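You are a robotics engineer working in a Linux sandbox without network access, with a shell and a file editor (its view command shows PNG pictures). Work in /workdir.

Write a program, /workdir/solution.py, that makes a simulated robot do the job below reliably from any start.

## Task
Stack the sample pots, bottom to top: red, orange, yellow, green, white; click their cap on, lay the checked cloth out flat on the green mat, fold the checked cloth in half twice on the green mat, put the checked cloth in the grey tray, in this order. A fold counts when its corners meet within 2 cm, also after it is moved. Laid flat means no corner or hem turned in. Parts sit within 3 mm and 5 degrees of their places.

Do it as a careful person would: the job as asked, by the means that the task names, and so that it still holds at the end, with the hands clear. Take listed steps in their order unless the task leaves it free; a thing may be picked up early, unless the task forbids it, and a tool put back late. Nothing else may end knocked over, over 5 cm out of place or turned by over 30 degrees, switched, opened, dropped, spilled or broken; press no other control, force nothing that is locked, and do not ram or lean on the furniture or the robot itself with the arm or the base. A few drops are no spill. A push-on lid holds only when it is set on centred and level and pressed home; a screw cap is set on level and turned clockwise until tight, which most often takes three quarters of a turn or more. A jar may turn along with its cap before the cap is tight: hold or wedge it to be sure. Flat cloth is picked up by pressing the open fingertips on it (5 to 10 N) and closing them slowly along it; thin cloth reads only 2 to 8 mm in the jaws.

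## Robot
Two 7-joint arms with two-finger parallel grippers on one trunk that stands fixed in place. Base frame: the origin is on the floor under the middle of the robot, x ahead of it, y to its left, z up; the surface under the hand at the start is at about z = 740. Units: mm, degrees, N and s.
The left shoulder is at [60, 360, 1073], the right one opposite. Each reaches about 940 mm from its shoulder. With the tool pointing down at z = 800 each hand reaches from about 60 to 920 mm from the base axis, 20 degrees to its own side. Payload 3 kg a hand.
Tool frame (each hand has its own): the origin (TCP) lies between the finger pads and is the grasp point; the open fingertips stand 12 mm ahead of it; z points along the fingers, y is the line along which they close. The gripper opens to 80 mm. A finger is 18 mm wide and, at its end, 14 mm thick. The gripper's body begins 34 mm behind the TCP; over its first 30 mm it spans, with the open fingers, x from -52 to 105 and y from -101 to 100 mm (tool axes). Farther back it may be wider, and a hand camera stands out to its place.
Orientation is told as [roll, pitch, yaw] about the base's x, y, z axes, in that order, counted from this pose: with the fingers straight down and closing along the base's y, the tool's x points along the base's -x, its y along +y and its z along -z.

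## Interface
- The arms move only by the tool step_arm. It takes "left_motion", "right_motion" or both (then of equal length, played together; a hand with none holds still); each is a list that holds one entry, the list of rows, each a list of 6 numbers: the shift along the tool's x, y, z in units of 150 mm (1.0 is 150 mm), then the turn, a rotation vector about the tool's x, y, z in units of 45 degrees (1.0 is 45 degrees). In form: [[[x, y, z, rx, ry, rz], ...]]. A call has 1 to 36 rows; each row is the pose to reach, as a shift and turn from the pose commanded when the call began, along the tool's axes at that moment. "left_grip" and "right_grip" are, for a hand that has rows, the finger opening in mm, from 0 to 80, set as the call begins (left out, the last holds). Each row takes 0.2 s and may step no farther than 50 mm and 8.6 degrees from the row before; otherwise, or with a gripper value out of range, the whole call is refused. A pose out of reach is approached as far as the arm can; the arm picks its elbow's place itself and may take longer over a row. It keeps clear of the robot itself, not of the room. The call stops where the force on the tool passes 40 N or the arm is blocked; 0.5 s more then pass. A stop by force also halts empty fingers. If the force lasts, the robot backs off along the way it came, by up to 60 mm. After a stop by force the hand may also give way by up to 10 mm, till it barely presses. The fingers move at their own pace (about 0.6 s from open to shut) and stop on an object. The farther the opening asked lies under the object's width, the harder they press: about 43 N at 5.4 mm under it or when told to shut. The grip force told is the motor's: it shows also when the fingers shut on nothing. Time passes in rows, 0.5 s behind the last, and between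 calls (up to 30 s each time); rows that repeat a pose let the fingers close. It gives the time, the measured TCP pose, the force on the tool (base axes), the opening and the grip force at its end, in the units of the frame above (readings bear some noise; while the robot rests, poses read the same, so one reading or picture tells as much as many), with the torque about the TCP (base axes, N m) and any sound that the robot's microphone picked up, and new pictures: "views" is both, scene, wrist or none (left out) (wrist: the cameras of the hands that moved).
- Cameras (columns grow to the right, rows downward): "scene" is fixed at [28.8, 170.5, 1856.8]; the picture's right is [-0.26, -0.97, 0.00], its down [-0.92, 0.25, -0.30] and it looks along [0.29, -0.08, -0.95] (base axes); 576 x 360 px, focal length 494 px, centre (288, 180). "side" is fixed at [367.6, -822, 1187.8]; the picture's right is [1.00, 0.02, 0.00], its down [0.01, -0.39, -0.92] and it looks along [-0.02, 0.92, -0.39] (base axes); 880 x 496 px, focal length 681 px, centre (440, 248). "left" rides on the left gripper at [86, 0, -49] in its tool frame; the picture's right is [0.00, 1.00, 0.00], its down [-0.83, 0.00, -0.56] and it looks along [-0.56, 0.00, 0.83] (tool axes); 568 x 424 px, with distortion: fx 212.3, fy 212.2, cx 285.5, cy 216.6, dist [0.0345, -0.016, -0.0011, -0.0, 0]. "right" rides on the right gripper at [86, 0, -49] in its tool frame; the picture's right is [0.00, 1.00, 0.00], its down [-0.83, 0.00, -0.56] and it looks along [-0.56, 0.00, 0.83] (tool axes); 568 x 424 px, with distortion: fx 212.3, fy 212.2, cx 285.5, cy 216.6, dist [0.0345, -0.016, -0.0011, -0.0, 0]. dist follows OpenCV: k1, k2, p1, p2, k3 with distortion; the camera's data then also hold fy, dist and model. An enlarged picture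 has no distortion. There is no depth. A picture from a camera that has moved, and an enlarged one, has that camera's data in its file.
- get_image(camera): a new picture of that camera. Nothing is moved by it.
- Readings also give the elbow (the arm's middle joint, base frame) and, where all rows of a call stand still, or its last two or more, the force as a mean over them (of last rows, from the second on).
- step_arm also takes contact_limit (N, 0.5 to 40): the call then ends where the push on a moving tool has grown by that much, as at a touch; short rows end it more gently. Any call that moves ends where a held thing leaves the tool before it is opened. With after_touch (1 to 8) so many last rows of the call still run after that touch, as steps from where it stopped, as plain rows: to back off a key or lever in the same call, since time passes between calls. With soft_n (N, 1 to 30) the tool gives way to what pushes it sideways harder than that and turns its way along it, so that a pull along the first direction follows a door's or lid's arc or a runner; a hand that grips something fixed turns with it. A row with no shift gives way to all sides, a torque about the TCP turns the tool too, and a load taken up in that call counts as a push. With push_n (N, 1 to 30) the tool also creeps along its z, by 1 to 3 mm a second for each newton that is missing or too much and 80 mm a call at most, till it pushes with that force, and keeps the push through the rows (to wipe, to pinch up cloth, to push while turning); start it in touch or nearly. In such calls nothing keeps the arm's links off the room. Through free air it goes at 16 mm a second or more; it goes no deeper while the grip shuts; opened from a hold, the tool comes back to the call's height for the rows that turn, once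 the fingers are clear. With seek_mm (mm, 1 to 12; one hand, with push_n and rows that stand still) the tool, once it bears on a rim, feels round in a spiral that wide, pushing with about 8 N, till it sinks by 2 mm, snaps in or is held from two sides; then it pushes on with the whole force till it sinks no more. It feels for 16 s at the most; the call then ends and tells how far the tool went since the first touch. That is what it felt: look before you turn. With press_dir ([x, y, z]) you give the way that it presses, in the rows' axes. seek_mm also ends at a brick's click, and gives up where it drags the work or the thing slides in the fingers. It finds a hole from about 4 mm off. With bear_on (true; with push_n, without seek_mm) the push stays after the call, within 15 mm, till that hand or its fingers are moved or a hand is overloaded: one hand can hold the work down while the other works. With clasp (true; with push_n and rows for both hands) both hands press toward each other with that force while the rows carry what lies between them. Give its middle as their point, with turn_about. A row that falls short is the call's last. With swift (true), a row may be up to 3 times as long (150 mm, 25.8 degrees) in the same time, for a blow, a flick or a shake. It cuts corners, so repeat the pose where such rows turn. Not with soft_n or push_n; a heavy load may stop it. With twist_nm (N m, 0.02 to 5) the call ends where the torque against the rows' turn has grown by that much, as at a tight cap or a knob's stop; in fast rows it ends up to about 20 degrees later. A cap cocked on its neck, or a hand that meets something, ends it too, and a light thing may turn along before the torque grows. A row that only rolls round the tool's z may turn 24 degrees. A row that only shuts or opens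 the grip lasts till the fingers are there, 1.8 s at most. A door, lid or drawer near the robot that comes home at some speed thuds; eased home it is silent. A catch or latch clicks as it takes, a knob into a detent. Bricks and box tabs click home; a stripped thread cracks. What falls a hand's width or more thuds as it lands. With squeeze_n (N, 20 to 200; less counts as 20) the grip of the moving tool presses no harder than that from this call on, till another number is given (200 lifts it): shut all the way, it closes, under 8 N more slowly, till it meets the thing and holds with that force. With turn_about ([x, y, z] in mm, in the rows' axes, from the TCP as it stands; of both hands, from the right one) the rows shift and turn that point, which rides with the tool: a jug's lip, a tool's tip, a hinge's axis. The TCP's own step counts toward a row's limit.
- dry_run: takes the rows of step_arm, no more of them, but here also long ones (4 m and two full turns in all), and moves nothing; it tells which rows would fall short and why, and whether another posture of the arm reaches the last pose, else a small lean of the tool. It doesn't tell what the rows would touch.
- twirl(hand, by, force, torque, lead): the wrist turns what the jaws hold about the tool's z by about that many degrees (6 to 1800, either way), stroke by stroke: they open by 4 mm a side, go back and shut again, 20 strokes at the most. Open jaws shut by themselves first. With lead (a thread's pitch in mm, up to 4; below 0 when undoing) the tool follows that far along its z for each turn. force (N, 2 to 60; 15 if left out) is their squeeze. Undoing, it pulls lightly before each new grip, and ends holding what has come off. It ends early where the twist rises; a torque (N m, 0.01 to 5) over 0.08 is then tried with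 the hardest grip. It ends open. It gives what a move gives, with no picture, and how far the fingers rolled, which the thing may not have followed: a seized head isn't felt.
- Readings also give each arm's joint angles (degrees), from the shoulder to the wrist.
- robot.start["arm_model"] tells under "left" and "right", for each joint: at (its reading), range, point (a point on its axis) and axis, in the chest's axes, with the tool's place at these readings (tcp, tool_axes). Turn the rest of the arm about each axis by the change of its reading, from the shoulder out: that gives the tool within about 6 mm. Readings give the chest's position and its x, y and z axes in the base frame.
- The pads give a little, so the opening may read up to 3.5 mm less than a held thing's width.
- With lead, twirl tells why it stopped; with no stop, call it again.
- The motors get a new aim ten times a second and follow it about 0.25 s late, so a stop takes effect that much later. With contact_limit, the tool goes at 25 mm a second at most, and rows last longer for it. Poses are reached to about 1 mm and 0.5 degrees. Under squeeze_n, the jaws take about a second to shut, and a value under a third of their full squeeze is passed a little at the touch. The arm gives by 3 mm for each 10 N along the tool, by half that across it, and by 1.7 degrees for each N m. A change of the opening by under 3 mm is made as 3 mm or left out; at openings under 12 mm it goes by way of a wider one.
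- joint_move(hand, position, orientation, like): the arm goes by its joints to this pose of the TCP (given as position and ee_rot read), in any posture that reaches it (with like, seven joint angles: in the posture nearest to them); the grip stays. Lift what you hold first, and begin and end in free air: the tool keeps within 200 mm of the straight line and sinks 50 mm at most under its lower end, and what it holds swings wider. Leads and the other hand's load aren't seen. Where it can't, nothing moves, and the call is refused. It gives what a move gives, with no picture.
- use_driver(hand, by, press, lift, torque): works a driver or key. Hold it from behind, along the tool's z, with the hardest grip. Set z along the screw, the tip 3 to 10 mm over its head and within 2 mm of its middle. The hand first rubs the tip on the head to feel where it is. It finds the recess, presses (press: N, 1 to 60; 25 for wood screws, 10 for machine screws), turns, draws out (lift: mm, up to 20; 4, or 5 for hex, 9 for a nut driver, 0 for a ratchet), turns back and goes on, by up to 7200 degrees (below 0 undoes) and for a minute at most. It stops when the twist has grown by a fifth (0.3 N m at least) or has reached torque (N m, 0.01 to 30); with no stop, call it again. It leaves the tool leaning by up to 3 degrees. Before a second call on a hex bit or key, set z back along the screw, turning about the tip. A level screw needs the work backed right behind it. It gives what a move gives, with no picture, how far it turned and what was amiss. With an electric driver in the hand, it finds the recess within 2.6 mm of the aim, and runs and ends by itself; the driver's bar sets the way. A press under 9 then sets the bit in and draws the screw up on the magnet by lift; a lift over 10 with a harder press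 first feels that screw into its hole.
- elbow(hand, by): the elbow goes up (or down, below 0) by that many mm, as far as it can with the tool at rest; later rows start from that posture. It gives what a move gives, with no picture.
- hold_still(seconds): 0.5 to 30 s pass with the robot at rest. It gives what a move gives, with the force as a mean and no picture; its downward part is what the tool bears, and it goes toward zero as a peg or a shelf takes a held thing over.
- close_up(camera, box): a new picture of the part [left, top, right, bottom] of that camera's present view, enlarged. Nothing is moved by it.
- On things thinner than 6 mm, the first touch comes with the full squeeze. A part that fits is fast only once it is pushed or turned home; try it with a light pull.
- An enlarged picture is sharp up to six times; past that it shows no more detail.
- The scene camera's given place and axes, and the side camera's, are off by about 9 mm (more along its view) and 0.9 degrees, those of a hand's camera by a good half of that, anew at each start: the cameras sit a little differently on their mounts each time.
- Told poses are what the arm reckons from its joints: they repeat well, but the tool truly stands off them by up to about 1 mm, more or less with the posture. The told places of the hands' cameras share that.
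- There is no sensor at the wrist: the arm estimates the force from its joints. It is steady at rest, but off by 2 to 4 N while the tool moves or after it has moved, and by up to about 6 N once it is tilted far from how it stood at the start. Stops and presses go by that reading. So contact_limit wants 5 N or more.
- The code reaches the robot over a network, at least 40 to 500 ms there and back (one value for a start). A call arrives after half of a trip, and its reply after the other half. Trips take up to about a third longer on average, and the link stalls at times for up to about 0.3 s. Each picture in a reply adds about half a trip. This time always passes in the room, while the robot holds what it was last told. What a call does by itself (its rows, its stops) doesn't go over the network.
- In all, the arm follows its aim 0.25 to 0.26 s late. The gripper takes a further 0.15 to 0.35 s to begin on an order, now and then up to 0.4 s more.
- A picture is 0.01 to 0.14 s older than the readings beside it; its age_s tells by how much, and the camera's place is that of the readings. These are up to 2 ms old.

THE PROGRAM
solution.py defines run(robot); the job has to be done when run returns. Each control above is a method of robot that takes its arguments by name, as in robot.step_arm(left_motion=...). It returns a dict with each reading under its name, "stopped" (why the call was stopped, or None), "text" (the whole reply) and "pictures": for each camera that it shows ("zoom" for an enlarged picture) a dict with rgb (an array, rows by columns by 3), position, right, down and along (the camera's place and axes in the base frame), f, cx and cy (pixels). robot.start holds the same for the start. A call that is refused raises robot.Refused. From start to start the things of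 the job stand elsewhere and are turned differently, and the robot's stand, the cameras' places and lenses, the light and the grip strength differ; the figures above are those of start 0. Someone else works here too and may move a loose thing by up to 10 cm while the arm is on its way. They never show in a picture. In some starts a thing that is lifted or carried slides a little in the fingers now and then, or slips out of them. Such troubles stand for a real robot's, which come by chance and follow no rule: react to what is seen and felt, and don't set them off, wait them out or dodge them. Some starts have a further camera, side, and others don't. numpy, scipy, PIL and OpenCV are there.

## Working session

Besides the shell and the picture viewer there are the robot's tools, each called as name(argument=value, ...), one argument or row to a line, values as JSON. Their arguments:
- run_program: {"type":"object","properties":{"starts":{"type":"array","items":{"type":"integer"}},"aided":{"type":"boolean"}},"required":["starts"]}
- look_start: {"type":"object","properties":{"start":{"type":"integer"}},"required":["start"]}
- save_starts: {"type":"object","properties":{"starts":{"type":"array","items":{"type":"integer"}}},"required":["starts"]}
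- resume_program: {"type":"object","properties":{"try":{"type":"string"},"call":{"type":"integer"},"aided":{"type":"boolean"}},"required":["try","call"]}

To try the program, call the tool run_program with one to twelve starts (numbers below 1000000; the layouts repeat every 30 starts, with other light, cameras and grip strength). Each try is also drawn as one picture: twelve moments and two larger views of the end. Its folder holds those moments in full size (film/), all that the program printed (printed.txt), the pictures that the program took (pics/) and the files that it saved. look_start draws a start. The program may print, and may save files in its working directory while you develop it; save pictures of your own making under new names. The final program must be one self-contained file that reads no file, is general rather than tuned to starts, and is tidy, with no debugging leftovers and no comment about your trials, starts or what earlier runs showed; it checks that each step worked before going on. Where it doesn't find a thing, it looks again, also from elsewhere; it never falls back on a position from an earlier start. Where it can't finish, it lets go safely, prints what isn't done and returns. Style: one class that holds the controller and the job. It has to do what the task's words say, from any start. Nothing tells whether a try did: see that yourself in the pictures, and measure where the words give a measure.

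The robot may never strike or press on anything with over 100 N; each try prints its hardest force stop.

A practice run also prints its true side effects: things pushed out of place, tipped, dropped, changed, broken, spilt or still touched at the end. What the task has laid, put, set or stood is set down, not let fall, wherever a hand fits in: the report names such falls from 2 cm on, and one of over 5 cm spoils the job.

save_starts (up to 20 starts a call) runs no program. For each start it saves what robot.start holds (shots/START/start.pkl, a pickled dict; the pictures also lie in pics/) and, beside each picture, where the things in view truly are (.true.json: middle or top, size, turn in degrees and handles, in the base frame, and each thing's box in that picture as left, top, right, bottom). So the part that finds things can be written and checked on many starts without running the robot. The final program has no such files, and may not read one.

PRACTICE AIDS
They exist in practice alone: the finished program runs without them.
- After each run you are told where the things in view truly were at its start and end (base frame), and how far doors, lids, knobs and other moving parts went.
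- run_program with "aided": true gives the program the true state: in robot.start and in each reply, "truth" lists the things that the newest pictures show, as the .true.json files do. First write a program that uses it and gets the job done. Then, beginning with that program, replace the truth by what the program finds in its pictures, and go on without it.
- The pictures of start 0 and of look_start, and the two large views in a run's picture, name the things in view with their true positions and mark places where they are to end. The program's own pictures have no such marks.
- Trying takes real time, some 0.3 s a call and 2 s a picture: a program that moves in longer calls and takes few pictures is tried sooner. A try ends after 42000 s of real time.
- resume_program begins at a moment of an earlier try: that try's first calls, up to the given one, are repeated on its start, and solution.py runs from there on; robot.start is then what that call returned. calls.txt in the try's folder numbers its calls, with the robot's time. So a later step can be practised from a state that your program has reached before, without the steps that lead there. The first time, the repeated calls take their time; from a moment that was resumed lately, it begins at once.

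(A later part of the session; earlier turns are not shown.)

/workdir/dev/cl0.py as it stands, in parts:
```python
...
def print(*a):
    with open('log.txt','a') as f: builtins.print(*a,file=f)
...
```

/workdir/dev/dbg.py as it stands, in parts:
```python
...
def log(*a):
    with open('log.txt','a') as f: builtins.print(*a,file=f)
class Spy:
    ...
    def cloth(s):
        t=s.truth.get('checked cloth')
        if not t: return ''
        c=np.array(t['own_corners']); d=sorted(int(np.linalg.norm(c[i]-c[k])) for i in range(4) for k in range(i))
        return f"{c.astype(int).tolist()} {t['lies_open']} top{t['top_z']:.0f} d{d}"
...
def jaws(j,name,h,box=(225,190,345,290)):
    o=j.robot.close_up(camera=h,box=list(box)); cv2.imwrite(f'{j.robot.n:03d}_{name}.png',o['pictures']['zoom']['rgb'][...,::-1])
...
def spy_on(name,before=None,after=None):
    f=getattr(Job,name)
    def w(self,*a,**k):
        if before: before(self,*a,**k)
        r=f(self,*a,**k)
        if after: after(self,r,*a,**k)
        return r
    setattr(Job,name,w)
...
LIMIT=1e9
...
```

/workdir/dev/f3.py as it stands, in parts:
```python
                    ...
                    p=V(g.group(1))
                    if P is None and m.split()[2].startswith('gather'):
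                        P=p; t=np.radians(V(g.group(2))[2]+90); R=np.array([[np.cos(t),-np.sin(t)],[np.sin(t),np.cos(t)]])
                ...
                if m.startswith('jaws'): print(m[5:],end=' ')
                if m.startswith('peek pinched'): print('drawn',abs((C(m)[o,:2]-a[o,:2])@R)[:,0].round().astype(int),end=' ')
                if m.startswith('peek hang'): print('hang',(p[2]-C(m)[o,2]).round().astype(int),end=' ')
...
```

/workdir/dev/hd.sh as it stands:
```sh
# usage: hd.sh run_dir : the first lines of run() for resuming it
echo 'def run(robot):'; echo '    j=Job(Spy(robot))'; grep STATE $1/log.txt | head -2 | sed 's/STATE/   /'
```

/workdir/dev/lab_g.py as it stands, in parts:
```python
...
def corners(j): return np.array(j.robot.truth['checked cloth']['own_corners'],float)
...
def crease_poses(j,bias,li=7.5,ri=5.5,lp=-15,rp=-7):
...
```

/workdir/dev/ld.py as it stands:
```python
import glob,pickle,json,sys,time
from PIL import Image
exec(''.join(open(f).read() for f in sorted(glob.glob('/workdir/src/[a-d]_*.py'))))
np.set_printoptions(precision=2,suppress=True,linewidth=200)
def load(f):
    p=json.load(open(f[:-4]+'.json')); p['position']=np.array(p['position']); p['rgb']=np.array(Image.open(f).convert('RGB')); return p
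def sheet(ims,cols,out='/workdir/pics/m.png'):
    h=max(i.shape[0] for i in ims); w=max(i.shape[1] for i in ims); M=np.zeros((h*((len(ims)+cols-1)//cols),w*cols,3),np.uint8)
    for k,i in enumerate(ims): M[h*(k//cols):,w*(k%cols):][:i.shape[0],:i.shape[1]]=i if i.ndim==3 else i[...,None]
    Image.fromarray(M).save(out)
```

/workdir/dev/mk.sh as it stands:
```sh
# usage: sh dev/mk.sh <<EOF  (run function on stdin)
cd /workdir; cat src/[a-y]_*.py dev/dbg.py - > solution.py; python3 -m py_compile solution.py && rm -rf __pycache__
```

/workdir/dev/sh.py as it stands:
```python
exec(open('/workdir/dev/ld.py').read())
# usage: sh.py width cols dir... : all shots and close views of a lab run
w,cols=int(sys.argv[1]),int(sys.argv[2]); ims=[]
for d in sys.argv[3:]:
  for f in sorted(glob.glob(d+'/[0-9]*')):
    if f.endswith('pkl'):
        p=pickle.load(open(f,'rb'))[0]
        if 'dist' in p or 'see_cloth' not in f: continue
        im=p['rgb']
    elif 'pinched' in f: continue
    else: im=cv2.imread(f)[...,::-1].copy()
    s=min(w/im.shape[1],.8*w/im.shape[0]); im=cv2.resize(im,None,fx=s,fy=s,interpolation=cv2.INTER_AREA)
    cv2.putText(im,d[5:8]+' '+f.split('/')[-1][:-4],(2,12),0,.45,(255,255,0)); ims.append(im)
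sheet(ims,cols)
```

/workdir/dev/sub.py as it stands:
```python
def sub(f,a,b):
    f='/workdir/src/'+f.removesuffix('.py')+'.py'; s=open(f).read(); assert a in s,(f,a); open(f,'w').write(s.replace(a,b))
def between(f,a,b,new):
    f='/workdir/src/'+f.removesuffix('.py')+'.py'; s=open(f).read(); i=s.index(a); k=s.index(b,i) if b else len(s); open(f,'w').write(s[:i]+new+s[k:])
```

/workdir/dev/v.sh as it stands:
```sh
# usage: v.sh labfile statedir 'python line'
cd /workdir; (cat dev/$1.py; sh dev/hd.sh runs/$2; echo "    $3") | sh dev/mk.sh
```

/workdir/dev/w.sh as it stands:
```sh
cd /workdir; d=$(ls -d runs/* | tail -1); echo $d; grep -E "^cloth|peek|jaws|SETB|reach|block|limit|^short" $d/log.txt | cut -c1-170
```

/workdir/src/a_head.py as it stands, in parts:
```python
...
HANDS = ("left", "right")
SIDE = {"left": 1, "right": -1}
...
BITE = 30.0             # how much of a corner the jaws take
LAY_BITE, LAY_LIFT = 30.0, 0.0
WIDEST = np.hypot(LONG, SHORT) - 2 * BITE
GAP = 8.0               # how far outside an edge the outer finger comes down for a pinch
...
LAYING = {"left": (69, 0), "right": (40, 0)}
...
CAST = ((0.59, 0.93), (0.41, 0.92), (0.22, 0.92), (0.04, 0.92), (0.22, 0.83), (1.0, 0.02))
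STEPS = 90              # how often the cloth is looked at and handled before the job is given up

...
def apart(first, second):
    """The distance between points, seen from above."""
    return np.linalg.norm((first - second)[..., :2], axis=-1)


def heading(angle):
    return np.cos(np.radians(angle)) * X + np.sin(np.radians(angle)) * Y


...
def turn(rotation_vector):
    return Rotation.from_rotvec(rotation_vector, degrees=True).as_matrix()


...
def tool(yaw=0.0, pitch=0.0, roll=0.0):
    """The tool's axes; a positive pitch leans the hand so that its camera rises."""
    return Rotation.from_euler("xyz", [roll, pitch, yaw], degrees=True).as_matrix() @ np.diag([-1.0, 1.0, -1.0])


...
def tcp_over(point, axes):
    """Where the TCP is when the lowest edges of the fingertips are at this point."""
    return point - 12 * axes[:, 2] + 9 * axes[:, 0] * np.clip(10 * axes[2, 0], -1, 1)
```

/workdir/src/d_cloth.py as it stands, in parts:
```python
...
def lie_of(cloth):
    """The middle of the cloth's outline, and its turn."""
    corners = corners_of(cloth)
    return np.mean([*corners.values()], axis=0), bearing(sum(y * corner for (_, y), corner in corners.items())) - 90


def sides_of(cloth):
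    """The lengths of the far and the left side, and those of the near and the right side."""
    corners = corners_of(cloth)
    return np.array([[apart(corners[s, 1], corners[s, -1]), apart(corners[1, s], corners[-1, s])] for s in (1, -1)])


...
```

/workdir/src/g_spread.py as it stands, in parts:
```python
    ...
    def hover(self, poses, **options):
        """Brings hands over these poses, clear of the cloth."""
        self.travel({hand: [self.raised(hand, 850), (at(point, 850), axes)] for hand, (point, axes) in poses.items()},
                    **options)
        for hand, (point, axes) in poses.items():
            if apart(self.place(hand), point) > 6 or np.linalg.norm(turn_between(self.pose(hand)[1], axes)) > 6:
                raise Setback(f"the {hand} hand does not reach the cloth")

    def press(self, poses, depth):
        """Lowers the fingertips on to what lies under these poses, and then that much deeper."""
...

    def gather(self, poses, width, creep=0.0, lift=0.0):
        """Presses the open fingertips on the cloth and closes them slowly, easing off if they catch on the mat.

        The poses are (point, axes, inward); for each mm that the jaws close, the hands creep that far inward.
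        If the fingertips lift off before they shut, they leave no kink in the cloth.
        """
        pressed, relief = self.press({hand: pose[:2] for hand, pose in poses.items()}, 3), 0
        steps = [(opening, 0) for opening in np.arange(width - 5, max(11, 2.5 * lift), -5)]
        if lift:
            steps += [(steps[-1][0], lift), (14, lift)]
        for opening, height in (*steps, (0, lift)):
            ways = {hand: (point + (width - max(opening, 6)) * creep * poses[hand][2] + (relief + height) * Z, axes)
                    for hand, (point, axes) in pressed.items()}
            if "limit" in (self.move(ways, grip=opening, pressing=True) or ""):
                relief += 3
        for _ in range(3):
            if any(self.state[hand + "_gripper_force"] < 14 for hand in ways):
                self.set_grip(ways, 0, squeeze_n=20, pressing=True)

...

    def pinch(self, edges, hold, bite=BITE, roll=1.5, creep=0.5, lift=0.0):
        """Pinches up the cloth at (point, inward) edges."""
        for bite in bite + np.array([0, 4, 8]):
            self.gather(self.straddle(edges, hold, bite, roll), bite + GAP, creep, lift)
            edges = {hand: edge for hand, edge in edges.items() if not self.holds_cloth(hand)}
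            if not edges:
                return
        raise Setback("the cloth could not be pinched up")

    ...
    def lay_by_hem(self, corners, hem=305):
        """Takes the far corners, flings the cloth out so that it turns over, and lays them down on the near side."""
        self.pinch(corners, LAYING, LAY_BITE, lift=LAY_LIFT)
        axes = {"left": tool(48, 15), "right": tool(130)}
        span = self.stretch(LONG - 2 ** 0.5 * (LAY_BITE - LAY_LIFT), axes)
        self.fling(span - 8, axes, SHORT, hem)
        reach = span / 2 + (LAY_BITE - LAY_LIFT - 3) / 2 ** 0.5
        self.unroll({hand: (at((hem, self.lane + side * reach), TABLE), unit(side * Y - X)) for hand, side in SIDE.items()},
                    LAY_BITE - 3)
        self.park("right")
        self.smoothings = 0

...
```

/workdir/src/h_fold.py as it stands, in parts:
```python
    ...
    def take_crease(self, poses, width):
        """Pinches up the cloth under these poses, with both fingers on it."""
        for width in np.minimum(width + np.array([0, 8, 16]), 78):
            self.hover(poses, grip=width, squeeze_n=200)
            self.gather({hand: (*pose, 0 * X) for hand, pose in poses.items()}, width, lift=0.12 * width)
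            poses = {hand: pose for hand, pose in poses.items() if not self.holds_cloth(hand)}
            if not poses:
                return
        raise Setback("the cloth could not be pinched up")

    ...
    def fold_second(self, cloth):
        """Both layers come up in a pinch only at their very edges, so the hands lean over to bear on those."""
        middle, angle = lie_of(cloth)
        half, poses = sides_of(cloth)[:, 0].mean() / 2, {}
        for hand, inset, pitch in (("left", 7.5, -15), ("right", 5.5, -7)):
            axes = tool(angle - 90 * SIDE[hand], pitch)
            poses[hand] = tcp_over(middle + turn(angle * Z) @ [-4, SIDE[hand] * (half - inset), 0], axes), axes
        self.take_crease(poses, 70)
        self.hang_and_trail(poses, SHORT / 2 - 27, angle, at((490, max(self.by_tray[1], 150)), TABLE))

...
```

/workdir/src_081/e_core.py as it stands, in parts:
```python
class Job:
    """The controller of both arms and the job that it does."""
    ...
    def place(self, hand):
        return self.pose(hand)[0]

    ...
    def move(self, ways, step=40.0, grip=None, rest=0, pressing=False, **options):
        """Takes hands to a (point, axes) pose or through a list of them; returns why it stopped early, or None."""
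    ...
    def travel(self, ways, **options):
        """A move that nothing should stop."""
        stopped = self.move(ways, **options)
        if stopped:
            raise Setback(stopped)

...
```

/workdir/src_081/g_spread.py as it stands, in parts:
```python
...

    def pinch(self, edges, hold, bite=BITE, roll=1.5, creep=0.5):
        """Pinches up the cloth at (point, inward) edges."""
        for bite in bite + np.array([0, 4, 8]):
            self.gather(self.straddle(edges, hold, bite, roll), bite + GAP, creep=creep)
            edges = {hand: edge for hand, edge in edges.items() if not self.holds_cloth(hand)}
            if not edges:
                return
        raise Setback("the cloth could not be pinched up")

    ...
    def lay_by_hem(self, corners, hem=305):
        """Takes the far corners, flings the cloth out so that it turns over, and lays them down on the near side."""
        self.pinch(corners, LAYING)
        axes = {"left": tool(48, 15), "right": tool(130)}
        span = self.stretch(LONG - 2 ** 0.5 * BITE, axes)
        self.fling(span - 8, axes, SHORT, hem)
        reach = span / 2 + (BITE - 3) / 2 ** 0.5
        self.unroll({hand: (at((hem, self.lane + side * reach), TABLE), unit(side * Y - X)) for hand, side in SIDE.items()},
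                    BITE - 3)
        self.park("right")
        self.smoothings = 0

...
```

View /workdir/pics/m.png

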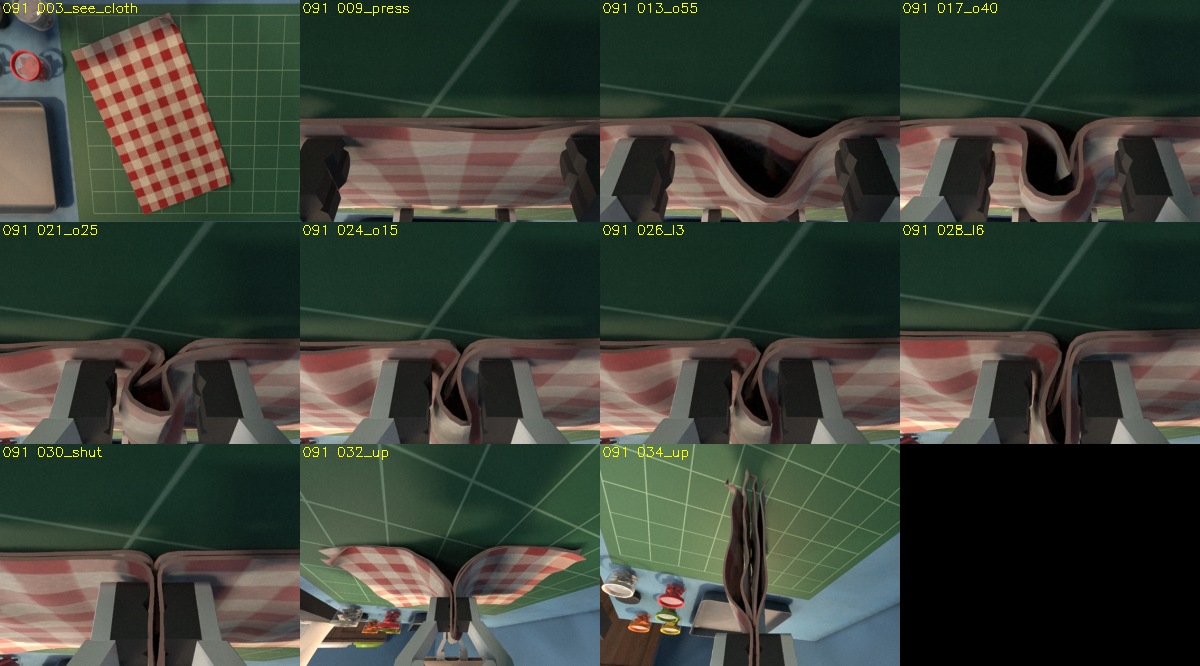

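```bash
cd /workdir && python3 - <<'E'
exec(open('dev/sub.py').read())
between('g_spread','        steps = [(opening, 0)','            ways = {hand: (point + (width','''        steps = [(opening, 0) for opening in np.linspace(width, 13, int(width / 5) - 1)[1:]]
        for opening, height in steps + [(13, lift)] * bool(lift) + [(0, lift)]:
''')
sub('h_fold','lift=0.12 * width','lift=6')
sub('h_fold','[-4, SIDE','[-2, SIDE')
E
cat dev/r_two.py; sh dev/v.sh lab_0 081_start158 'j.folds=1; j.fold_second(j.overview()); j.overview()'
```

```text
def run(robot):
    global LIMIT,LAY_BITE,LAY_LIFT; LIMIT=800
    if round(robot.start['left_position'][0]*10)%2: LAY_BITE,LAY_LIFT=44,4
    log('DO bite%d'%LAY_BITE)
    Job.stack_pots=Job.locate_tray
    Job(Spy(robot)).run()
```

resume_program(
  try="081_start158",
  call=160,
  aided=true,
)

```text
start 158: the program ran to its end; ended at 389 s after 36 calls; force stops 0; side effects: none; picture: runs/092_start158/film.png
truly, at the start (base frame, mm): red sample pot middle [397.0, 17.0, 760.0], turned -23.0 degrees; orange sample pot middle [322.0, -185.0, 760.0], turned -80.0 degrees; yellow sample pot middle [404.0, -174.0, 760.0], turned 61.0 degrees; green sample pot middle [391.0, -77.0, 760.0], turned -114.0 degrees; white sample pot middle [302.0, 39.0, 760.0], turned -103.0 degrees; black pot cap middle [299.0, -55.0, 748.0], turned -153.0 degrees; checked cloth middle [486.0, 278.0, 764.0], its own corners [[459.0, 250.0, 741.0], [525.0, 181.0, 741.0], [432.0, 258.0, 772.0], [423.0, 429.0, 741.0]], 17% lying open; green mat top [498.0, 345.0, 740.0], turned -90.0 degrees; grey tray top [573.0, -95.0, 744.0], turned -90.0 degrees; grey tray middle [573.0, -95.0, 755.0], turned -90.0 degrees
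truly, at the end (base frame, mm): red sample pot middle [398.0, 15.0, 760.0], turned -24.0 degrees; orange sample pot middle [322.0, -185.0, 760.0], turned -80.0 degrees; yellow sample pot middle [404.0, -174.0, 760.0], turned 61.0 degrees; green sample pot middle [391.0, -77.0, 760.0], turned -114.0 degrees; white sample pot middle [302.0, 33.0, 760.0], turned -100.0 degrees; black pot cap middle [299.0, -55.0, 748.0], turned -153.0 degrees; checked cloth middle [427.0, 177.0, 744.0], its own corners [[316.0, 251.0, 741.0], [351.0, 273.0, 751.0], [350.0, 276.0, 741.0], [353.0, 272.0, 756.0]], 28% lying open; green mat top [498.0, 345.0, 740.0], turned -90.0 degrees; grey tray top [573.0, -95.0, 744.0], turned -90.0 degrees; grey tray middle [573.0, -95.0, 755.0], turned -90.0 degrees
```

```bash
cd /workdir && d=$(ls -d runs/* | tail -1); python3 dev/f3.py $d; grep gather $d/log.txt | tail -5 | cut -c1-200; python3 dev/sh.py 400 3 $d
```

```text
092 158 L [176 177 175 170] y [3 6 8 5] 3.7 3.9 drawn [32 32 15 25] hang [155 157 187 146] end [ -8  -8  26 -10] [  8   5 -17   4] m 42
#19 350.6 gather<take_crease l[461.7 329.2 756.8] [  0.  -14.8 -69.3] F5.6 o16.7 g2 j3=17 r[527.7 155.8 753.6] [ -0.1  -7.2 110.3] F9.5 o17.7 g0 j3=38 
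#20 353.1 gather<take_crease l[462.1 329.2 756.8] [  0.2 -14.8 -69.4] F5.9 o12.1 g2 j3=18 r[527.6 155.8 753.6] [ -0.2  -7.3 110.3] F9.4 o11.1 g1 j3=38 
#21 354.0 gather<take_crease l[460.8 329.5 760.4] [  0.1 -14.8 -69.3] F-0.6 o11.6 g0 j3=17 r[526.7 154.6 755.7] [ -0.2  -7.2 110.2] F1.1 o12.8 g0 j3=38 
#22 359.7 gather<take_crease l[460.9 329.3 760.6] [  0.1 -14.8 -69.4] F-0.4 o4.1 g11 j3=17 r[526.5 154.8 755.6] [ -0.2  -7.2 110.6] F0.7 o4.9 g6 j3=38 
#23 361.2 gather<take_crease l[460.9 329.3 760.6] [  0.1 -14.8 -69.4] F-0.6 o3.7 g19 j3=17 r[526.6 154.7 755.7] [ -0.1  -7.2 110.6] F0.7 o3.9 g21 j3=38 
```

View /workdir/pics/m.png

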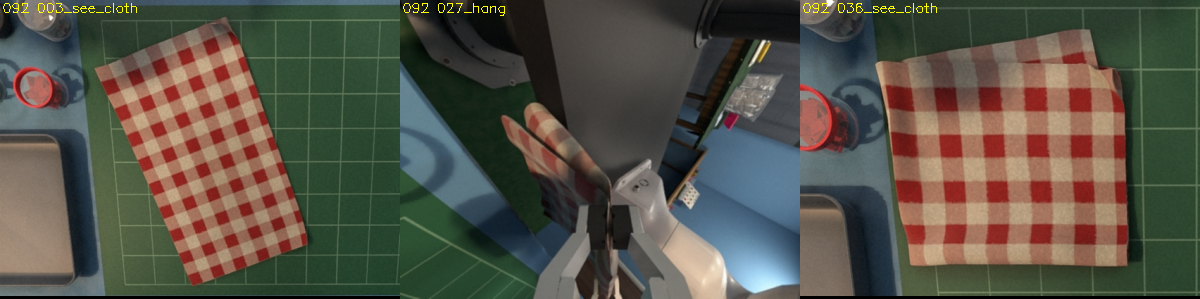

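```bash
cd /workdir && grep -E "press|trace" runs/091*/log.txt | cut -c1-170 | head -24; echo; grep -E "press|gather" runs/092*/log.txt | cut -c1-170 | head -14;  grep -E "press|soft" runs/087*/log.txt | cut -c1-170 | head -14
```

```text
#4 322.4 hover<trace l[458.7 329.6 850.7] [ -0.5 -14.6 -69.4] F-0.7 o70.4 g0 j3=6 r[526.8 154.1 851. ] [  0.   -6.9 110.2] F1.2 o70.2 g0 j3=45 
#5 324.1 press<trace l[458.4 329.3 767.9] [ -0.5 -14.6 -69.4] F-0.8 o70.4 g0 j3=14 r[527.1 155.  767.5] [  0.1  -6.9 110.1] F1.7 o70.2 g0 j3=39 
#6 326.8 press<trace l[458.2 329.3 757.6] [ -0.4 -14.6 -69.4] F0.1 o70.4 g0 j3=15 stopped in row 10 (left hand): 
#7 329.8 press<trace r[526.7 154.5 753.8] [  0.   -6.8 110.2] F2.6 o70.2 g0 j3=38 stopped in row 12 (right hand): 
#8 331.2 press<trace l[460.6 329.3 756.8] [  0.1 -15.  -69.5] F9.1 o70.4 g0 j3=16 r[526.7 154.6 753.4] [ -0.1  -6.9 110.2] F10.4 o70.4 g0 j3=38 
peek press x [ 178  178 -172 -167] y [1 5 8 6] z [ -4 -16 -13  -6] xy 349 70.4 70.4
#10 333.4 trace<run l[461.  329.4 756.9] [  0.1 -14.9 -69.5] F5.9 o65.3 g0 j3=16 r[526.6 155.3 753.6] [ -0.1  -6.8 110.7] F8.6 o64.4 g0 j3=38 
#11 335.3 trace<run l[460.9 329.  756.9] [  0.2 -14.9 -69.6] F5.4 o59.3 g0 j3=16 r[526.5 155.2 753.6] [  0.   -7.3 110.7] F8.9 o60.4 g0 j3=38 
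#12 337.4 trace<run l[461.1 329.4 757. ] [  0.2 -14.8 -69.6] F5.8 o53.4 g0 j3=16 r[526.3 155.3 753.6] [ -0.1  -7.4 110.7] F9.0 o54.9 g1 j3=38 
#14 339.8 trace<run l[460.7 329.2 757. ] [  0.  -14.8 -69.3] F4.7 o47.6 g0 j3=16 r[526.6 155.7 753.6] [ -0.1  -6.9 110.7] F8.0 o50.0 g0 j3=38 
#15 341.8 trace<run l[461.2 329.3 756.9] [  0.1 -14.7 -69.7] F6.3 o44.7 g0 j3=16 r[526.4 155.7 753.6] [ -0.1  -6.9 110.3] F8.3 o45.1 g0 j3=38 
#16 343.6 trace<run l[460.8 329.2 756.9] [  0.1 -15.  -69.7] F7.0 o39.8 g0 j3=16 r[526.3 155.5 753.6] [ -0.2  -6.9 110.3] F8.5 o40.1 g0 j3=38 
#18 345.8 trace<run l[461.3 329.4 756.9] [  0.2 -14.9 -69.7] F7.0 o34.9 g0 j3=16 r[526.3 155.6 753.6] [ -0.2  -7.  110.2] F8.6 o35.4 g0 j3=38 
#19 347.6 trace<run l[460.8 329.7 756.9] [  0.1 -14.9 -69.6] F6.1 o29.9 g0 j3=16 r[526.3 155.6 753.6] [ -0.2  -7.  110.7] F8.1 o29.6 g0 j3=38 
#20 349.6 trace<run l[460.8 329.5 757. ] [  0.3 -14.9 -69.6] F6.2 o25.2 g0 j3=16 r[526.2 155.7 753.6] [  0.   -6.9 110.7] F8.9 o23.3 g0 j3=38 
#22 351.9 trace<run l[460.8 329.2 757. ] [  0.  -15.  -69.5] F5.4 o20.4 g0 j3=16 r[526.3 155.5 753.6] [ -0.2  -7.  110.7] F8.7 o18.5 g1 j3=38 
#23 353.8 trace<run l[460.9 329.6 756.9] [  0.3 -14.9 -69.6] F9.3 o15.0 g0 j3=16 r[525.9 155.7 753.4] [ -0.3  -7.  110.7] F9.0 o13.8 g1 j3=38 
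#25 355.2 trace<run l[460.8 329.5 757.1] [  0.2 -14.9 -69.6] F3.1 o15.0 g0 j3=16 r[525.5 154.8 755.8] [ -0.2  -7.  110.7] F1.8 o13.4 g0 j3=38 
#27 356.4 trace<run l[460.2 329.1 759.7] [  0.1 -14.9 -69.5] F-0.9 o15.0 g1 j3=16 r[525.3 155.  758.6] [ -0.2  -7.  110.7] F2.1 o13.4 g0 j3=38 
#29 359.5 trace<run l[460.3 328.8 760.2] [  0.1 -14.9 -69.5] F-0.4 o4.2 g20 j3=16 r[525.3 155.1 758.6] [ -0.2  -7.  110.7] F2.3 o4.4 g17 j3=38 
#31 361.3 carry<trace l[460.4 329.  799.8] [  0.2 -14.9 -69.5] F-1.6 o4.2 g19 j3=11 r[525.7 155.1 798.5] [ -0.2  -7.  110.6] F1.4 o4.4 g18 j3=41 
#33 364.3 carry<trace l[461.1 329.5 939.6] [  0.1 -15.  -69.5] F-1.3 o4.2 g20 j3=7 r[525.6 154.5 938.6] [  0.2  -6.8 110.5] F0.2 o4.4 g17 j3=50 

#5 323.1 press<gather l[460.6 328.5 767.5] [ -0.1 -15.1 -69.4] F-0.8 o70.4 g0 j3=14 r[527.4 155.8 766.9] [ -0.1  -7.  110.3] F-0.2 o70.2 g0 j3=39 
#6 325.6 press<gather l[461.7 328.7 757.6] [ -0.1 -15.  -69.4] F0.3 o70.4 g0 j3=17 stopped in row 9 (left hand): 
#7 328.6 press<gather r[527.4 155.5 753.9] [ -0.1  -6.9 110.3] F2.2 o70.2 g0 j3=38 stopped in row 11 (right hand): 
#8 329.9 press<gather l[461.7 329.1 756.8] [  0.  -15.  -69.4] F8.3 o70.4 g0 j3=17 r[527.3 155.4 753.6] [ -0.1  -6.9 110.3] F7.1 o70.2 g0 j3=38 
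#9 331.7 gather<take_crease l[461.9 329.3 757. ] [  0.1 -14.9 -69.4] F5.3 o65.5 g0 j3=17 r[527.3 155.3 753.6] [ -0.1  -7.  110.3] F8.3 o65.3 g0 j3=38 
#10 333.6 gather<take_crease l[462.1 329.5 756.9] [  0.1 -14.8 -69.4] F5.3 o60.4 g0 j3=17 r[527.3 155.  753.6] [ -0.1  -7.1 110.2] F8.2 o60.4 g0 j3=38 
#11 335.5 gather<take_crease l[462.  329.5 756.9] [  0.1 -14.7 -69.4] F5.2 o55.4 g0 j3=17 r[527.7 155.4 753.6] [ -0.1  -7.1 110.5] F8.5 o53.9 g0 j3=38 
#12 337.9 gather<take_crease l[461.2 329.4 757. ] [  0.2 -15.1 -69.3] F5.5 o48.6 g0 j3=18 r[527.3 155.5 753.6] [ -0.1  -7.1 110.5] F7.8 o51.3 g0 j3=38 
#13 339.7 gather<take_crease l[461.5 329.9 756.8] [  0.1 -15.  -69.5] F5.0 o44.4 g1 j3=18 r[527.4 155.3 753.6] [ -0.1  -7.2 110.5] F8.5 o46.2 g0 j3=38 
#14 341.3 gather<take_crease l[461.8 330.1 756.7] [  0.1 -14.9 -69.5] F6.1 o42.2 g0 j3=18 r[527.4 155.2 753.7] [ -0.1  -7.3 110.4] F8.1 o41.5 g0 j3=38 
#15 343.2 gather<take_crease l[461.6 329.9 756.8] [  0.2 -14.8 -69.4] F5.9 o36.4 g0 j3=18 r[527.4 155.4 753.7] [ -0.2  -7.4 110.4] F8.6 o36.6 g0 j3=38 
#16 345.2 gather<take_crease l[461.8 329.9 756.7] [  0.2 -14.8 -69.4] F6.5 o30.4 g0 j3=17 r[527.4 155.6 753.7] [ -0.2  -7.1 110.4] F8.4 o32.6 g0 j3=38 
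#17 347.0 gather<take_crease l[461.8 329.8 756.8] [  0.2 -14.7 -69.4] F6.1 o25.8 g2 j3=17 r[527.5 155.5 753.6] [ -0.1  -7.1 110.3] F9.2 o27.4 g0 j3=38 
#18 348.8 gather<take_crease l[462.2 329.7 756.8] [ -0.2 -14.9 -69.3] F5.4 o20.2 g1 j3=17 r[527.6 155.6 753.7] [ -0.3  -7.3 110.3] F8.6 o22.4 g0 j3=38 
#4 321.7 hover<soft l[461.5 330.6 850.7] [ -0.4 -15.  -69.1] F-0.2 o70.4 g0 j3=6 r[529.9 155.7 850.2] [  0.2  -6.9 110.5] F2.3 o70.2 g0 j3=45 
#5 323.2 press<soft l[461.  330.3 768.3] [ -0.4 -14.9 -69. ] F-1.1 o70.4 g0 j3=16 r[529.2 156.2 767.4] [  0.1  -7.1 110.3] F-0.5 o70.2 g0 j3=39 
#6 326.0 press<soft l[462.5 330.3 757.6] [  0.  -14.7 -69.7] F0.3 o70.4 g0 j3=17 stopped in row 10 (left hand): 
#7 328.9 press<soft r[529.5 155.9 753.8] [  0.   -7.  110.3] F3.1 o70.2 g0 j3=38 stopped in row 11 (right hand): 
#8 330.3 press<soft l[463.1 330.2 756.9] [  0.  -14.7 -69.7] F3.7 o70.4 g0 j3=17 r[529.2 155.6 753.5] [  0.   -7.  110.3] F9.8 o70.2 g0 j3=38 
#9 332.1 soft<f2 l[463.  330.  756.9] [  0.1 -15.1 -69.7] F5.3 o64.4 g0 j3=18 r[529.  155.6 753.5] [ -0.1  -7.  110.3] F10.3 o65.3 g0 j3=38 
#10 334.3 soft<f2 l[463.  330.  756.9] [  0.1 -15.1 -69.6] F5.1 o60.4 g0 j3=18 r[528.9 155.8 753.5] [ -0.1  -6.9 110.4] F9.3 o59.5 g0 j3=38 
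#11 336.1 soft<f2 l[463.1 330.1 756.8] [  0.1 -15.  -69.5] F5.2 o54.4 g0 j3=18 r[529.2 156.1 753.5] [ -0.1  -6.9 110.3] F8.7 o53.4 g0 j3=38 
#12 337.9 soft<f2 l[463.1 330.1 756.8] [  0.1 -15.  -69.5] F5.2 o48.3 g0 j3=18 r[528.9 156.1 753.5] [ -0.1  -6.8 110.3] F8.9 o48.5 g1 j3=38 
#13 339.9 soft<f2 l[463.  330.1 756.8] [  0.1 -14.9 -69.5] F5.7 o43.5 g1 j3=18 r[529.1 156.5 753.6] [ -0.1  -7.1 110.7] F9.3 o43.0 g1 j3=38 
#14 341.8 soft<f2 l[463.  330.  756.8] [  0.1 -14.9 -69.4] F5.5 o37.7 g1 j3=18 r[528.4 156.3 753.6] [ -0.1  -7.1 110.3] F8.1 o38.9 g1 j3=38 
#15 343.6 soft<f2 l[463.  330.  756.8] [  0.2 -14.8 -69.4] F4.9 o33.3 g0 j3=18 r[528.7 156.3 753.6] [ -0.1  -7.  110.7] F9.2 o33.0 g1 j3=38 
#16 346.0 soft<f2 l[462.9 329.9 756.9] [  0.2 -14.8 -69.3] F4.4 o28.7 g1 j3=18 r[528.9 156.3 753.6] [  0.   -6.8 110.7] F9.7 o27.5 g0 j3=38 
#17 348.5 soft<f2 l[463.5 330.2 756.8] [  0.2 -14.8 -69.3] F5.3 o23.1 g1 j3=18 r[528.6 156.3 753.6] [ -0.1  -7.3 110.7] F10.0 o23.3 g0 j3=38 
```

```bash
cd /workdir && cat >> dev/lab_g.py <<'E'
def fric(j,trials):
    base,angle=crease_poses(j,-2,0); out=heading(angle+90)
    for inset,depth,pitch in trials:
        p,a=base['left']; low=p+12*a[:,2]-9*a[:,0]*np.clip(10*a[2,0],-1,1); a=tool(angle-90,pitch)
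        poses={'left':(tcp_over(low-inset*out,a),a),'right':base['right']}
        j.travel({h:(p+25*Z,a) for h,(p,a) in poses.items()},grip=70) if j.place('left')[2]<800 else j.hover(poses,grip=70,squeeze_n=200)
        pressed=j.press(poses,depth); jaws(j,'p','left',(165,200,405,380)); c0=corners(j)[j.o]
        for o in (63,56,48,40): j.move(pressed,grip=o,pressing=True)
        jaws(j,f'i{inset}d{depth}','left',(165,200,405,380)); c1=corners(j)[j.o]; F=j.state['left_force'][2]
        for o in (50,60,70): j.move(pressed,grip=o,pressing=True)
        log('peek',inset,depth,pitch,'F',F,'z',round(j.place('left')[2]-poses['left'][0][2],1),'L',((c0-j.place('left'))@heading(angle)).round(),'drawn',((c1-c0)@heading(angle)).round(),'y',((c0-low)@out).round())
        j.travel({h:(p+25*Z,a) for h,(p,a) in poses.items()})
E
sh dev/v.sh lab_g 081_start158 'fric(j,[(i,d,-15) for i in (12,18,28) for d in (7,3)]+[(7.5,7,-15),(18,1.5,-15),(12,5,-7),(4,5,-15)])'
```

```text
(no output)
```

resume_program(
  try="081_start158",
  call=160,
  aided=true,
)

```text
start 158: the program ran to its end; ended at 621 s after 153 calls; force stops 13, the hardest at 74 N; side effects: none; picture: runs/093_start158/film.png
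truly, at the start (base frame, mm): red sample pot middle [397.0, 17.0, 760.0], turned -23.0 degrees; orange sample pot middle [322.0, -185.0, 760.0], turned -80.0 degrees; yellow sample pot middle [404.0, -174.0, 760.0], turned 61.0 degrees; green sample pot middle [391.0, -77.0, 760.0], turned -114.0 degrees; white sample pot middle [302.0, 39.0, 760.0], turned -103.0 degrees; black pot cap middle [299.0, -55.0, 748.0], turned -153.0 degrees; checked cloth middle [486.0, 278.0, 764.0], its own corners [[459.0, 250.0, 741.0], [525.0, 181.0, 741.0], [432.0, 258.0, 772.0], [423.0, 429.0, 741.0]], 17% lying open; green mat top [498.0, 345.0, 740.0], turned -90.0 degrees; grey tray top [573.0, -95.0, 744.0], turned -90.0 degrees; grey tray middle [573.0, -95.0, 755.0], turned -90.0 degrees
truly, at the end (base frame, mm): red sample pot middle [398.0, 15.0, 760.0], turned -24.0 degrees; orange sample pot middle [322.0, -185.0, 760.0], turned -80.0 degrees; yellow sample pot middle [404.0, -174.0, 760.0], turned 61.0 degrees; green sample pot middle [391.0, -77.0, 760.0], turned -114.0 degrees; white sample pot middle [302.0, 33.0, 760.0], turned -100.0 degrees; black pot cap middle [299.0, -55.0, 748.0], turned -153.0 degrees; checked cloth middle [494.0, 246.0, 743.0], its own corners [[301.0, 267.0, 744.0], [622.0, 388.0, 741.0], [623.0, 384.0, 752.0], [308.0, 266.0, 751.0]], 47% lying open; green mat top [498.0, 345.0, 740.0], turned -90.0 degrees; grey tray top [573.0, -95.0, 744.0], turned -90.0 degrees; grey tray middle [573.0, -95.0, 755.0], turned -90.0 degrees
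```

```bash
cd /workdir && d=$(ls -d runs/* | tail -1); sh dev/w.sh; rm $d/*_p.png; python3 dev/sh.py 300 4 $d
```

```text
runs/093_start158
cloth 0.527 [211 213 359 364] 0.994 [9, 7, 7] [[295, 275, 745], [626, 397, 741], [626, 394, 752], [301, 274, 751]] 0.51 top753 d[8, 11, 346, 347, 351, 352]
#10 332.6 fric<run l[463.  325.8 758.1] [ -0.1 -14.7 -69.5] F0.8 o60.4 g0 j3=18 r[527.5 155.6 753.8] [ -0.1  -6.9 110.4] F1.5 o60.4 g0 j3=38  stopped in row 1 (left hand)
#11 333.8 fric<run l[463.3 326.6 756.9] [  0.  -14.9 -69.4] F6.7 o56.4 g0 j3=19 r[528.6 156.9 753.6] [  0.   -7.  110.4] F5.6 o53.2 g0 j3=38  stopped in row 1 (left hand)
#12 335.5 fric<run l[463.3 326.2 757. ] [  0.  -14.6 -69.4] F5.5 o46.4 g0 j3=18 r[527.1 156.  753.6] [  0.   -6.9 110.4] F3.1 o46.4 g0 j3=38  stopped in row 1 (left hand)
#13 336.7 fric<run l[463.6 326.7 756.9] [  0.  -14.8 -69.4] F5.4 o36.6 g0 j3=19 r[527.9 156.3 753.5] [  0.   -6.9 110.3] F4.8 o36.4 g0 j3=38  stopped in row 1 (left hand)
peek 12 7 -15 F 5.4 z 3.1 L [ 175.  176. -176. -171.] drawn [-14. -14.  16.  15.] y [-9. -7. -6. -9.]
peek 12 3 -15 F 5.9 z 3.5 L [ 176.  175. -174. -170.] drawn [-16. -15.  16.  16.] y [-10.  -7.  -6. -10.]
#40 400.7 fric<run l[465.9 320.3 757. ] [  0.  -15.  -69.7] F0.1 o63.2 g0 j3=20 r[528.3 155.5 753.6] [  0.   -6.9 110.4] F2.4 o60.5 g0 j3=37  stopped in row 1 (left hand)
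#41 402.2 fric<run l[465.9 320.3 756.6] [  0.  -14.7 -69.7] F3.7 o56.4 g0 j3=19 r[528.4 155.6 753.3] [  0.   -6.8 110.4] F2.4 o53.6 g0 j3=37  stopped in row 1 (left hand)
peek 18 7 -15 F 5.0 z 3.0 L [ 175.  176. -170. -165.] drawn [-15. -16.  13.  13.] y [-12.  -8.  -5.  -9.]
peek 18 3 -15 F 5.2 z 3.1 L [ 176.  176. -174. -169.] drawn [-16. -16.  15.  16.] y [-10.  -7.  -9. -12.]
peek 28 7 -15 F 10.2 z 3.1 L [ 174.  176. -173. -168.] drawn [-13. -14.  14.  15.] y [ -9.  -5. -11. -14.]
peek 28 3 -15 F 7.7 z 2.6 L [ 170.  171. -175. -169.] drawn [-14. -14.  16.  16.] y [-10.  -7. -13. -16.]
#98 517.5 press<fric l[461.3 330.7 757.6] [  0.  -14.7 -69.4] F-0.4 o69.7 g0 j3=21 r[527.2 155.5 753.3] [  0.1  -7.  110.5] F1.2 o69.9 g0 j3=36  stopped in row 6 (left ha
#100 519.0 fric<run l[462.3 330.2 757.1] [  0.  -14.7 -69.3] F4.3 o63.1 g0 j3=21 r[528.3 156.2 753.5] [  0.1  -7.  110.5] F5.3 o59.8 g0 j3=36  stopped in row 1 (left hand
#101 520.6 fric<run l[461.6 330.3 757.4] [  0.  -14.7 -69.8] F1.0 o56.3 g0 j3=21 r[528.3 156.3 753.7] [  0.1  -7.  110.5] F1.2 o56.3 g0 j3=36  stopped in row 1 (left hand
#102 522.1 fric<run l[461.5 329.  757.1] [ -0.1 -14.9 -69.8] F1.9 o46.4 g0 j3=21 r[527.4 156.7 753.5] [  0.   -7.1 110.5] F7.1 o47.8 g0 j3=35  stopped in row 1 (left hand
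peek 7.5 7 -15 F 23.6 z 3.1 L [ 171.  171. -175. -169.] drawn [-14. -14.  16.  16.] y [-13.  -9. -16. -19.]
peek 18 1.5 -15 F 1.9 z 2.9 L [ 171.  172. -174. -168.] drawn [-15. -16.  15.  15.] y [-17. -13. -16. -18.]
peek 12 5 -7 F 7.9 z 3.0 L [ 169.  170. -175. -169.] drawn [-14. -15.  14.  14.] y [-16. -12. -15. -18.]
#145 609.1 fric<run l[460.9 333.1 757.3] [  0.  -14.8 -69.5] F0.9 o60.2 g0 j3=22 r[527.4 155.4 753.4] [  0.2  -6.7 110.3] F3.1 o63.4 g0 j3=34  stopped in row 1 (left hand
#146 611.0 fric<run l[459.1 333.4 758.3] [  0.1 -14.5 -69.5] F0.3 o56.3 g0 j3=22 r[527.5 155.8 753.5] [  0.1  -6.9 110.3] F4.9 o56.4 g0 j3=34  stopped in row 1 (left hand
#147 613.1 fric<run l[461.1 333.6 756.8] [  0.  -14.6 -69.5] F2.7 o46.2 g0 j3=22 r[527.1 155.8 753.4] [  0.2  -6.9 110.4] F3.3 o46.6 g0 j3=34  stopped in row 1 (left hand
peek 4 5 -15 F 6.3 z 3.4 L [ 171.  171. -174. -167.] drawn [-12. -13.  16.  16.] y [-15. -11. -17. -19.]
```

View /workdir/pics/m.png

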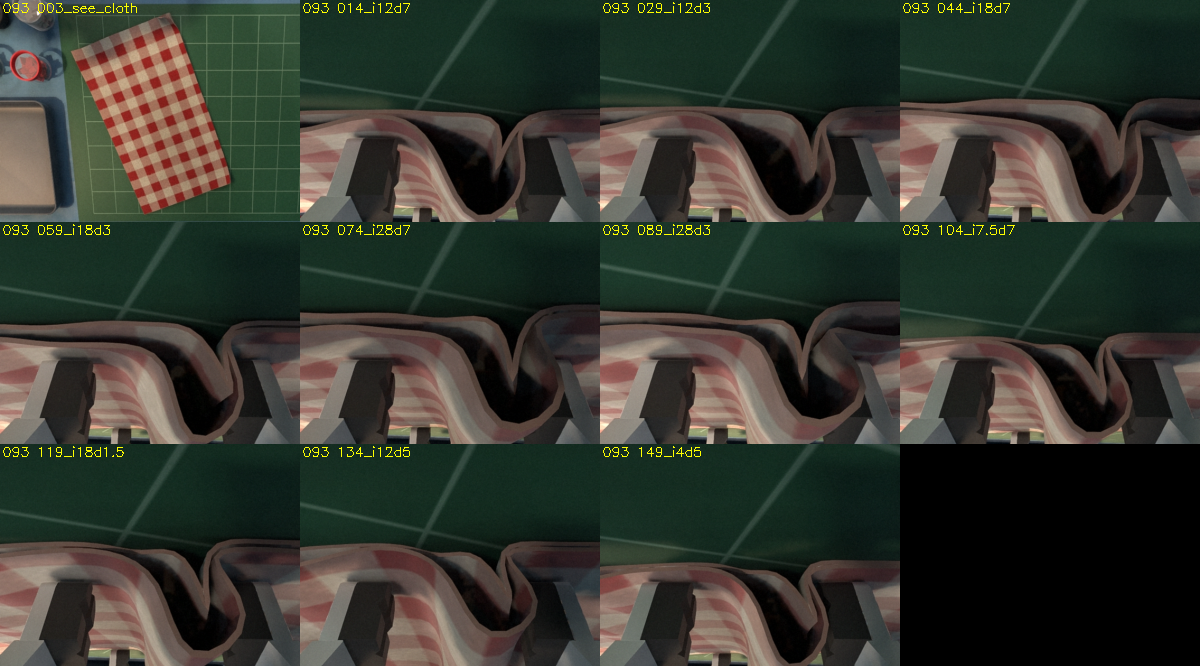

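```bash
cd /workdir && python3 - <<'E'
exec(open('dev/sub.py').read())
between('h_fold','    def fold_second','        self.take_crease(poses, 70)','''    def fold_second(self, cloth):
        """The crease is so short that the hands have to lean apart."""
        middle, angle = lie_of(cloth)
        reach, poses = sides_of(cloth)[:, 0].mean() / 2 - 14, {}
        for hand in HANDS:
            axes = tool(angle - 90 * SIDE[hand], -12)
            poses[hand] = tcp_over(middle + turn(angle * Z) @ [-2, SIDE[hand] * reach - 3, 0], axes), axes
''')
E
cat >> dev/dbg.py <<'E'
def _pressed(j,r,*a,**k):
    if k.get('grip')==13 and j.folds==1 and j.robot.truth:
        jaws(j,'j','left',(165,200,405,380)); log('peek pressed',j.robot.cloth())
spy_on('move',after=_pressed)
E
python3 - <<'E'
s=open('/workdir/dev/f3.py').read()
s=s.replace("if m.startswith('peek pinched'): print('drawn',","if m.startswith(('peek pinched','peek pressed')): print(")
s=s.replace("m.split()[2].startswith('gather')","m.split()[2].startswith('gather')")
open('/workdir/dev/f3.py','w').write(s)
E
sh dev/v.sh lab_0 081_start158 'j.folds=1; j.fold_second(j.overview()); j.overview()'
```

```text
(no output)
```

resume_program(
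  try="081_start158",
  call=160,
  aided=true,
)

```text
start 158: the program ran to its end; ended at 385 s after 38 calls; force stops 0; side effects: none; picture: runs/094_start158/film.png
truly, at the start (base frame, mm): red sample pot middle [397.0, 17.0, 760.0], turned -23.0 degrees; orange sample pot middle [322.0, -185.0, 760.0], turned -80.0 degrees; yellow sample pot middle [404.0, -174.0, 760.0], turned 61.0 degrees; green sample pot middle [391.0, -77.0, 760.0], turned -114.0 degrees; white sample pot middle [302.0, 39.0, 760.0], turned -103.0 degrees; black pot cap middle [299.0, -55.0, 748.0], turned -153.0 degrees; checked cloth middle [486.0, 278.0, 764.0], its own corners [[459.0, 250.0, 741.0], [525.0, 181.0, 741.0], [432.0, 258.0, 772.0], [423.0, 429.0, 741.0]], 17% lying open; green mat top [498.0, 345.0, 740.0], turned -90.0 degrees; grey tray top [573.0, -95.0, 744.0], turned -90.0 degrees; grey tray middle [573.0, -95.0, 755.0], turned -90.0 degrees
truly, at the end (base frame, mm): red sample pot middle [398.0, 15.0, 760.0], turned -24.0 degrees; orange sample pot middle [322.0, -185.0, 760.0], turned -80.0 degrees; yellow sample pot middle [404.0, -174.0, 760.0], turned 61.0 degrees; green sample pot middle [391.0, -77.0, 760.0], turned -114.0 degrees; white sample pot middle [302.0, 33.0, 760.0], turned -100.0 degrees; black pot cap middle [299.0, -55.0, 748.0], turned -153.0 degrees; checked cloth middle [431.0, 183.0, 745.0], its own corners [[346.0, 279.0, 752.0], [349.0, 277.0, 749.0], [350.0, 278.0, 741.0], [364.0, 282.0, 756.0]], 26% lying open; green mat top [498.0, 345.0, 740.0], turned -90.0 degrees; grey tray top [573.0, -95.0, 744.0], turned -90.0 degrees; grey tray middle [573.0, -95.0, 755.0], turned -90.0 degrees
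```

```bash
cd /workdir && d=$(ls -d runs/* | tail -1); python3 dev/f3.py $d; grep -E "meet|reach|limit|block" $d/log.txt | cut -c1-250; python3 dev/sh.py 300 5 $d
```

```text
094 158 L [176 177 176 170] y [13 16 17 14] [29 30 28 28] [29 30 27 26] 4.2 3.6 [32 32 27 26] hang [157 157 155 133] end [  2   3   6 -12] [-1 -2  0  3] m 18
```

View /workdir/pics/m.png

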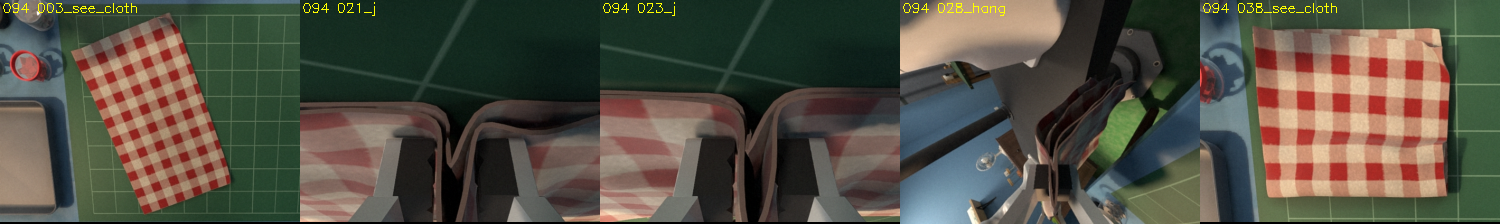

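```bash
cd /workdir && python3 - <<'E'
exec(open('dev/sub.py').read())
sub('g_spread','def gather(self, poses, width, creep=0.0, lift=0.0):','def gather(self, poses, width, creep=0.0, lift_at=0.0):')
sub('g_spread','If the fingertips lift off before they shut,','If the fingertips lift off at some opening before they shut,')
between('g_spread','        steps = [(opening, 0)','            ways = {hand: (point + (width','''        steps = [(opening, 0) for opening in np.linspace(width, lift_at or 13, int(width / 5) - 1)[1:]]
        for opening, height in steps + ([(lift_at, 6.5), (0, 6.5)] if lift_at else [(0, 0)]):
''')
sub('g_spread','creep=0.5, lift=0.0):','creep=0.5):')
sub('g_spread','bite + GAP, creep, lift)','bite + GAP, creep)')
sub('g_spread','self.pinch(corners, LAYING, LAY_BITE, lift=LAY_LIFT)','self.pinch(corners, LAYING)')
sub('g_spread','(LAY_BITE - LAY_LIFT)','BITE')
sub('g_spread','LAY_BITE - LAY_LIFT - 3','BITE - 3')
sub('g_spread','LAY_BITE - 3','BITE - 3')
sub('a_head','LAY_BITE, LAY_LIFT = 30.0, 0.0','LIFT_AT = 16.0')
sub('h_fold','lift=6','lift_at=LIFT_AT')
sub('a_head','STEPS = 90 ','STEPS = 300')
s=open('dev/dbg.py').read().replace("k.get('grip')==13 and j.folds==1","k.get('grip')==LIFT_AT and j.folds==1 and j.state['left_force'][2]>2.5")
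s+='''
def vary(**choices):
    def pick(j,*a):
        rng=np.random.default_rng(int(j.robot.t*10))
        for k,v in choices.items(): globals()[k]=v[rng.integers(len(v))]; log('jaws',k,globals()[k])
    return pick
'''
open('dev/dbg.py','w').write(s)
E
cat > dev/r_two.py <<'E'
def run(robot):
    global LIMIT; LIMIT=800
    spy_on('take_crease',vary(LIFT_AT=(13,17,21)))
    Job.stack_pots=Job.locate_tray
    Job(Spy(robot)).run()
E
sh dev/v.sh lab_0 081_start153 'spy_on("take_crease",vary(LIFT_AT=(19,))); j.fold_first(j.overview()); j.fold_second(j.overview()); j.overview()'
```

```text
(no output)
```

resume_program(
  try="081_start153",
  call=104,
  aided=true,
)

```text
start 153: the program ran to its end; ended at 301 s after 71 calls; force stops 0; side effects: none; picture: runs/095_start153/film.png
truly, at the start (base frame, mm): red sample pot middle [405.0, -154.0, 760.0], turned -146.0 degrees; orange sample pot middle [307.0, -307.0, 760.0], turned 158.0 degrees; yellow sample pot middle [388.0, -306.0, 760.0], turned -86.0 degrees; green sample pot middle [391.0, -233.0, 760.0], turned -90.0 degrees; white sample pot middle [314.0, -147.0, 760.0], turned 46.0 degrees; black pot cap middle [312.0, -230.0, 748.0], turned 179.0 degrees; checked cloth middle [459.0, 93.0, 766.0], its own corners [[442.0, 54.0, 741.0], [490.0, -5.0, 743.0], [411.0, 75.0, 766.0], [412.0, 249.0, 741.0]], 16% lying open; green mat top [498.0, 195.0, 740.0], turned -90.0 degrees; grey tray top [573.0, -245.0, 744.0], turned -90.0 degrees; grey tray middle [573.0, -245.0, 755.0], turned -90.0 degrees
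truly, at the end (base frame, mm): red sample pot middle [405.0, -154.0, 760.0], turned -146.0 degrees; orange sample pot middle [307.0, -307.0, 760.0], turned 158.0 degrees; yellow sample pot middle [388.0, -306.0, 760.0], turned -86.0 degrees; green sample pot middle [391.0, -233.0, 760.0], turned -90.0 degrees; white sample pot middle [314.0, -147.0, 760.0], turned 46.0 degrees; black pot cap middle [312.0, -230.0, 748.0], turned 179.0 degrees; checked cloth middle [426.0, 154.0, 743.0], its own corners [[333.0, 249.0, 745.0], [340.0, 252.0, 746.0], [344.0, 254.0, 752.0], [345.0, 251.0, 741.0]], 26% lying open; green mat top [498.0, 195.0, 740.0], turned -90.0 degrees; grey tray top [573.0, -245.0, 744.0], turned -90.0 degrees; grey tray middle [573.0, -245.0, 755.0], turned -90.0 degrees
```

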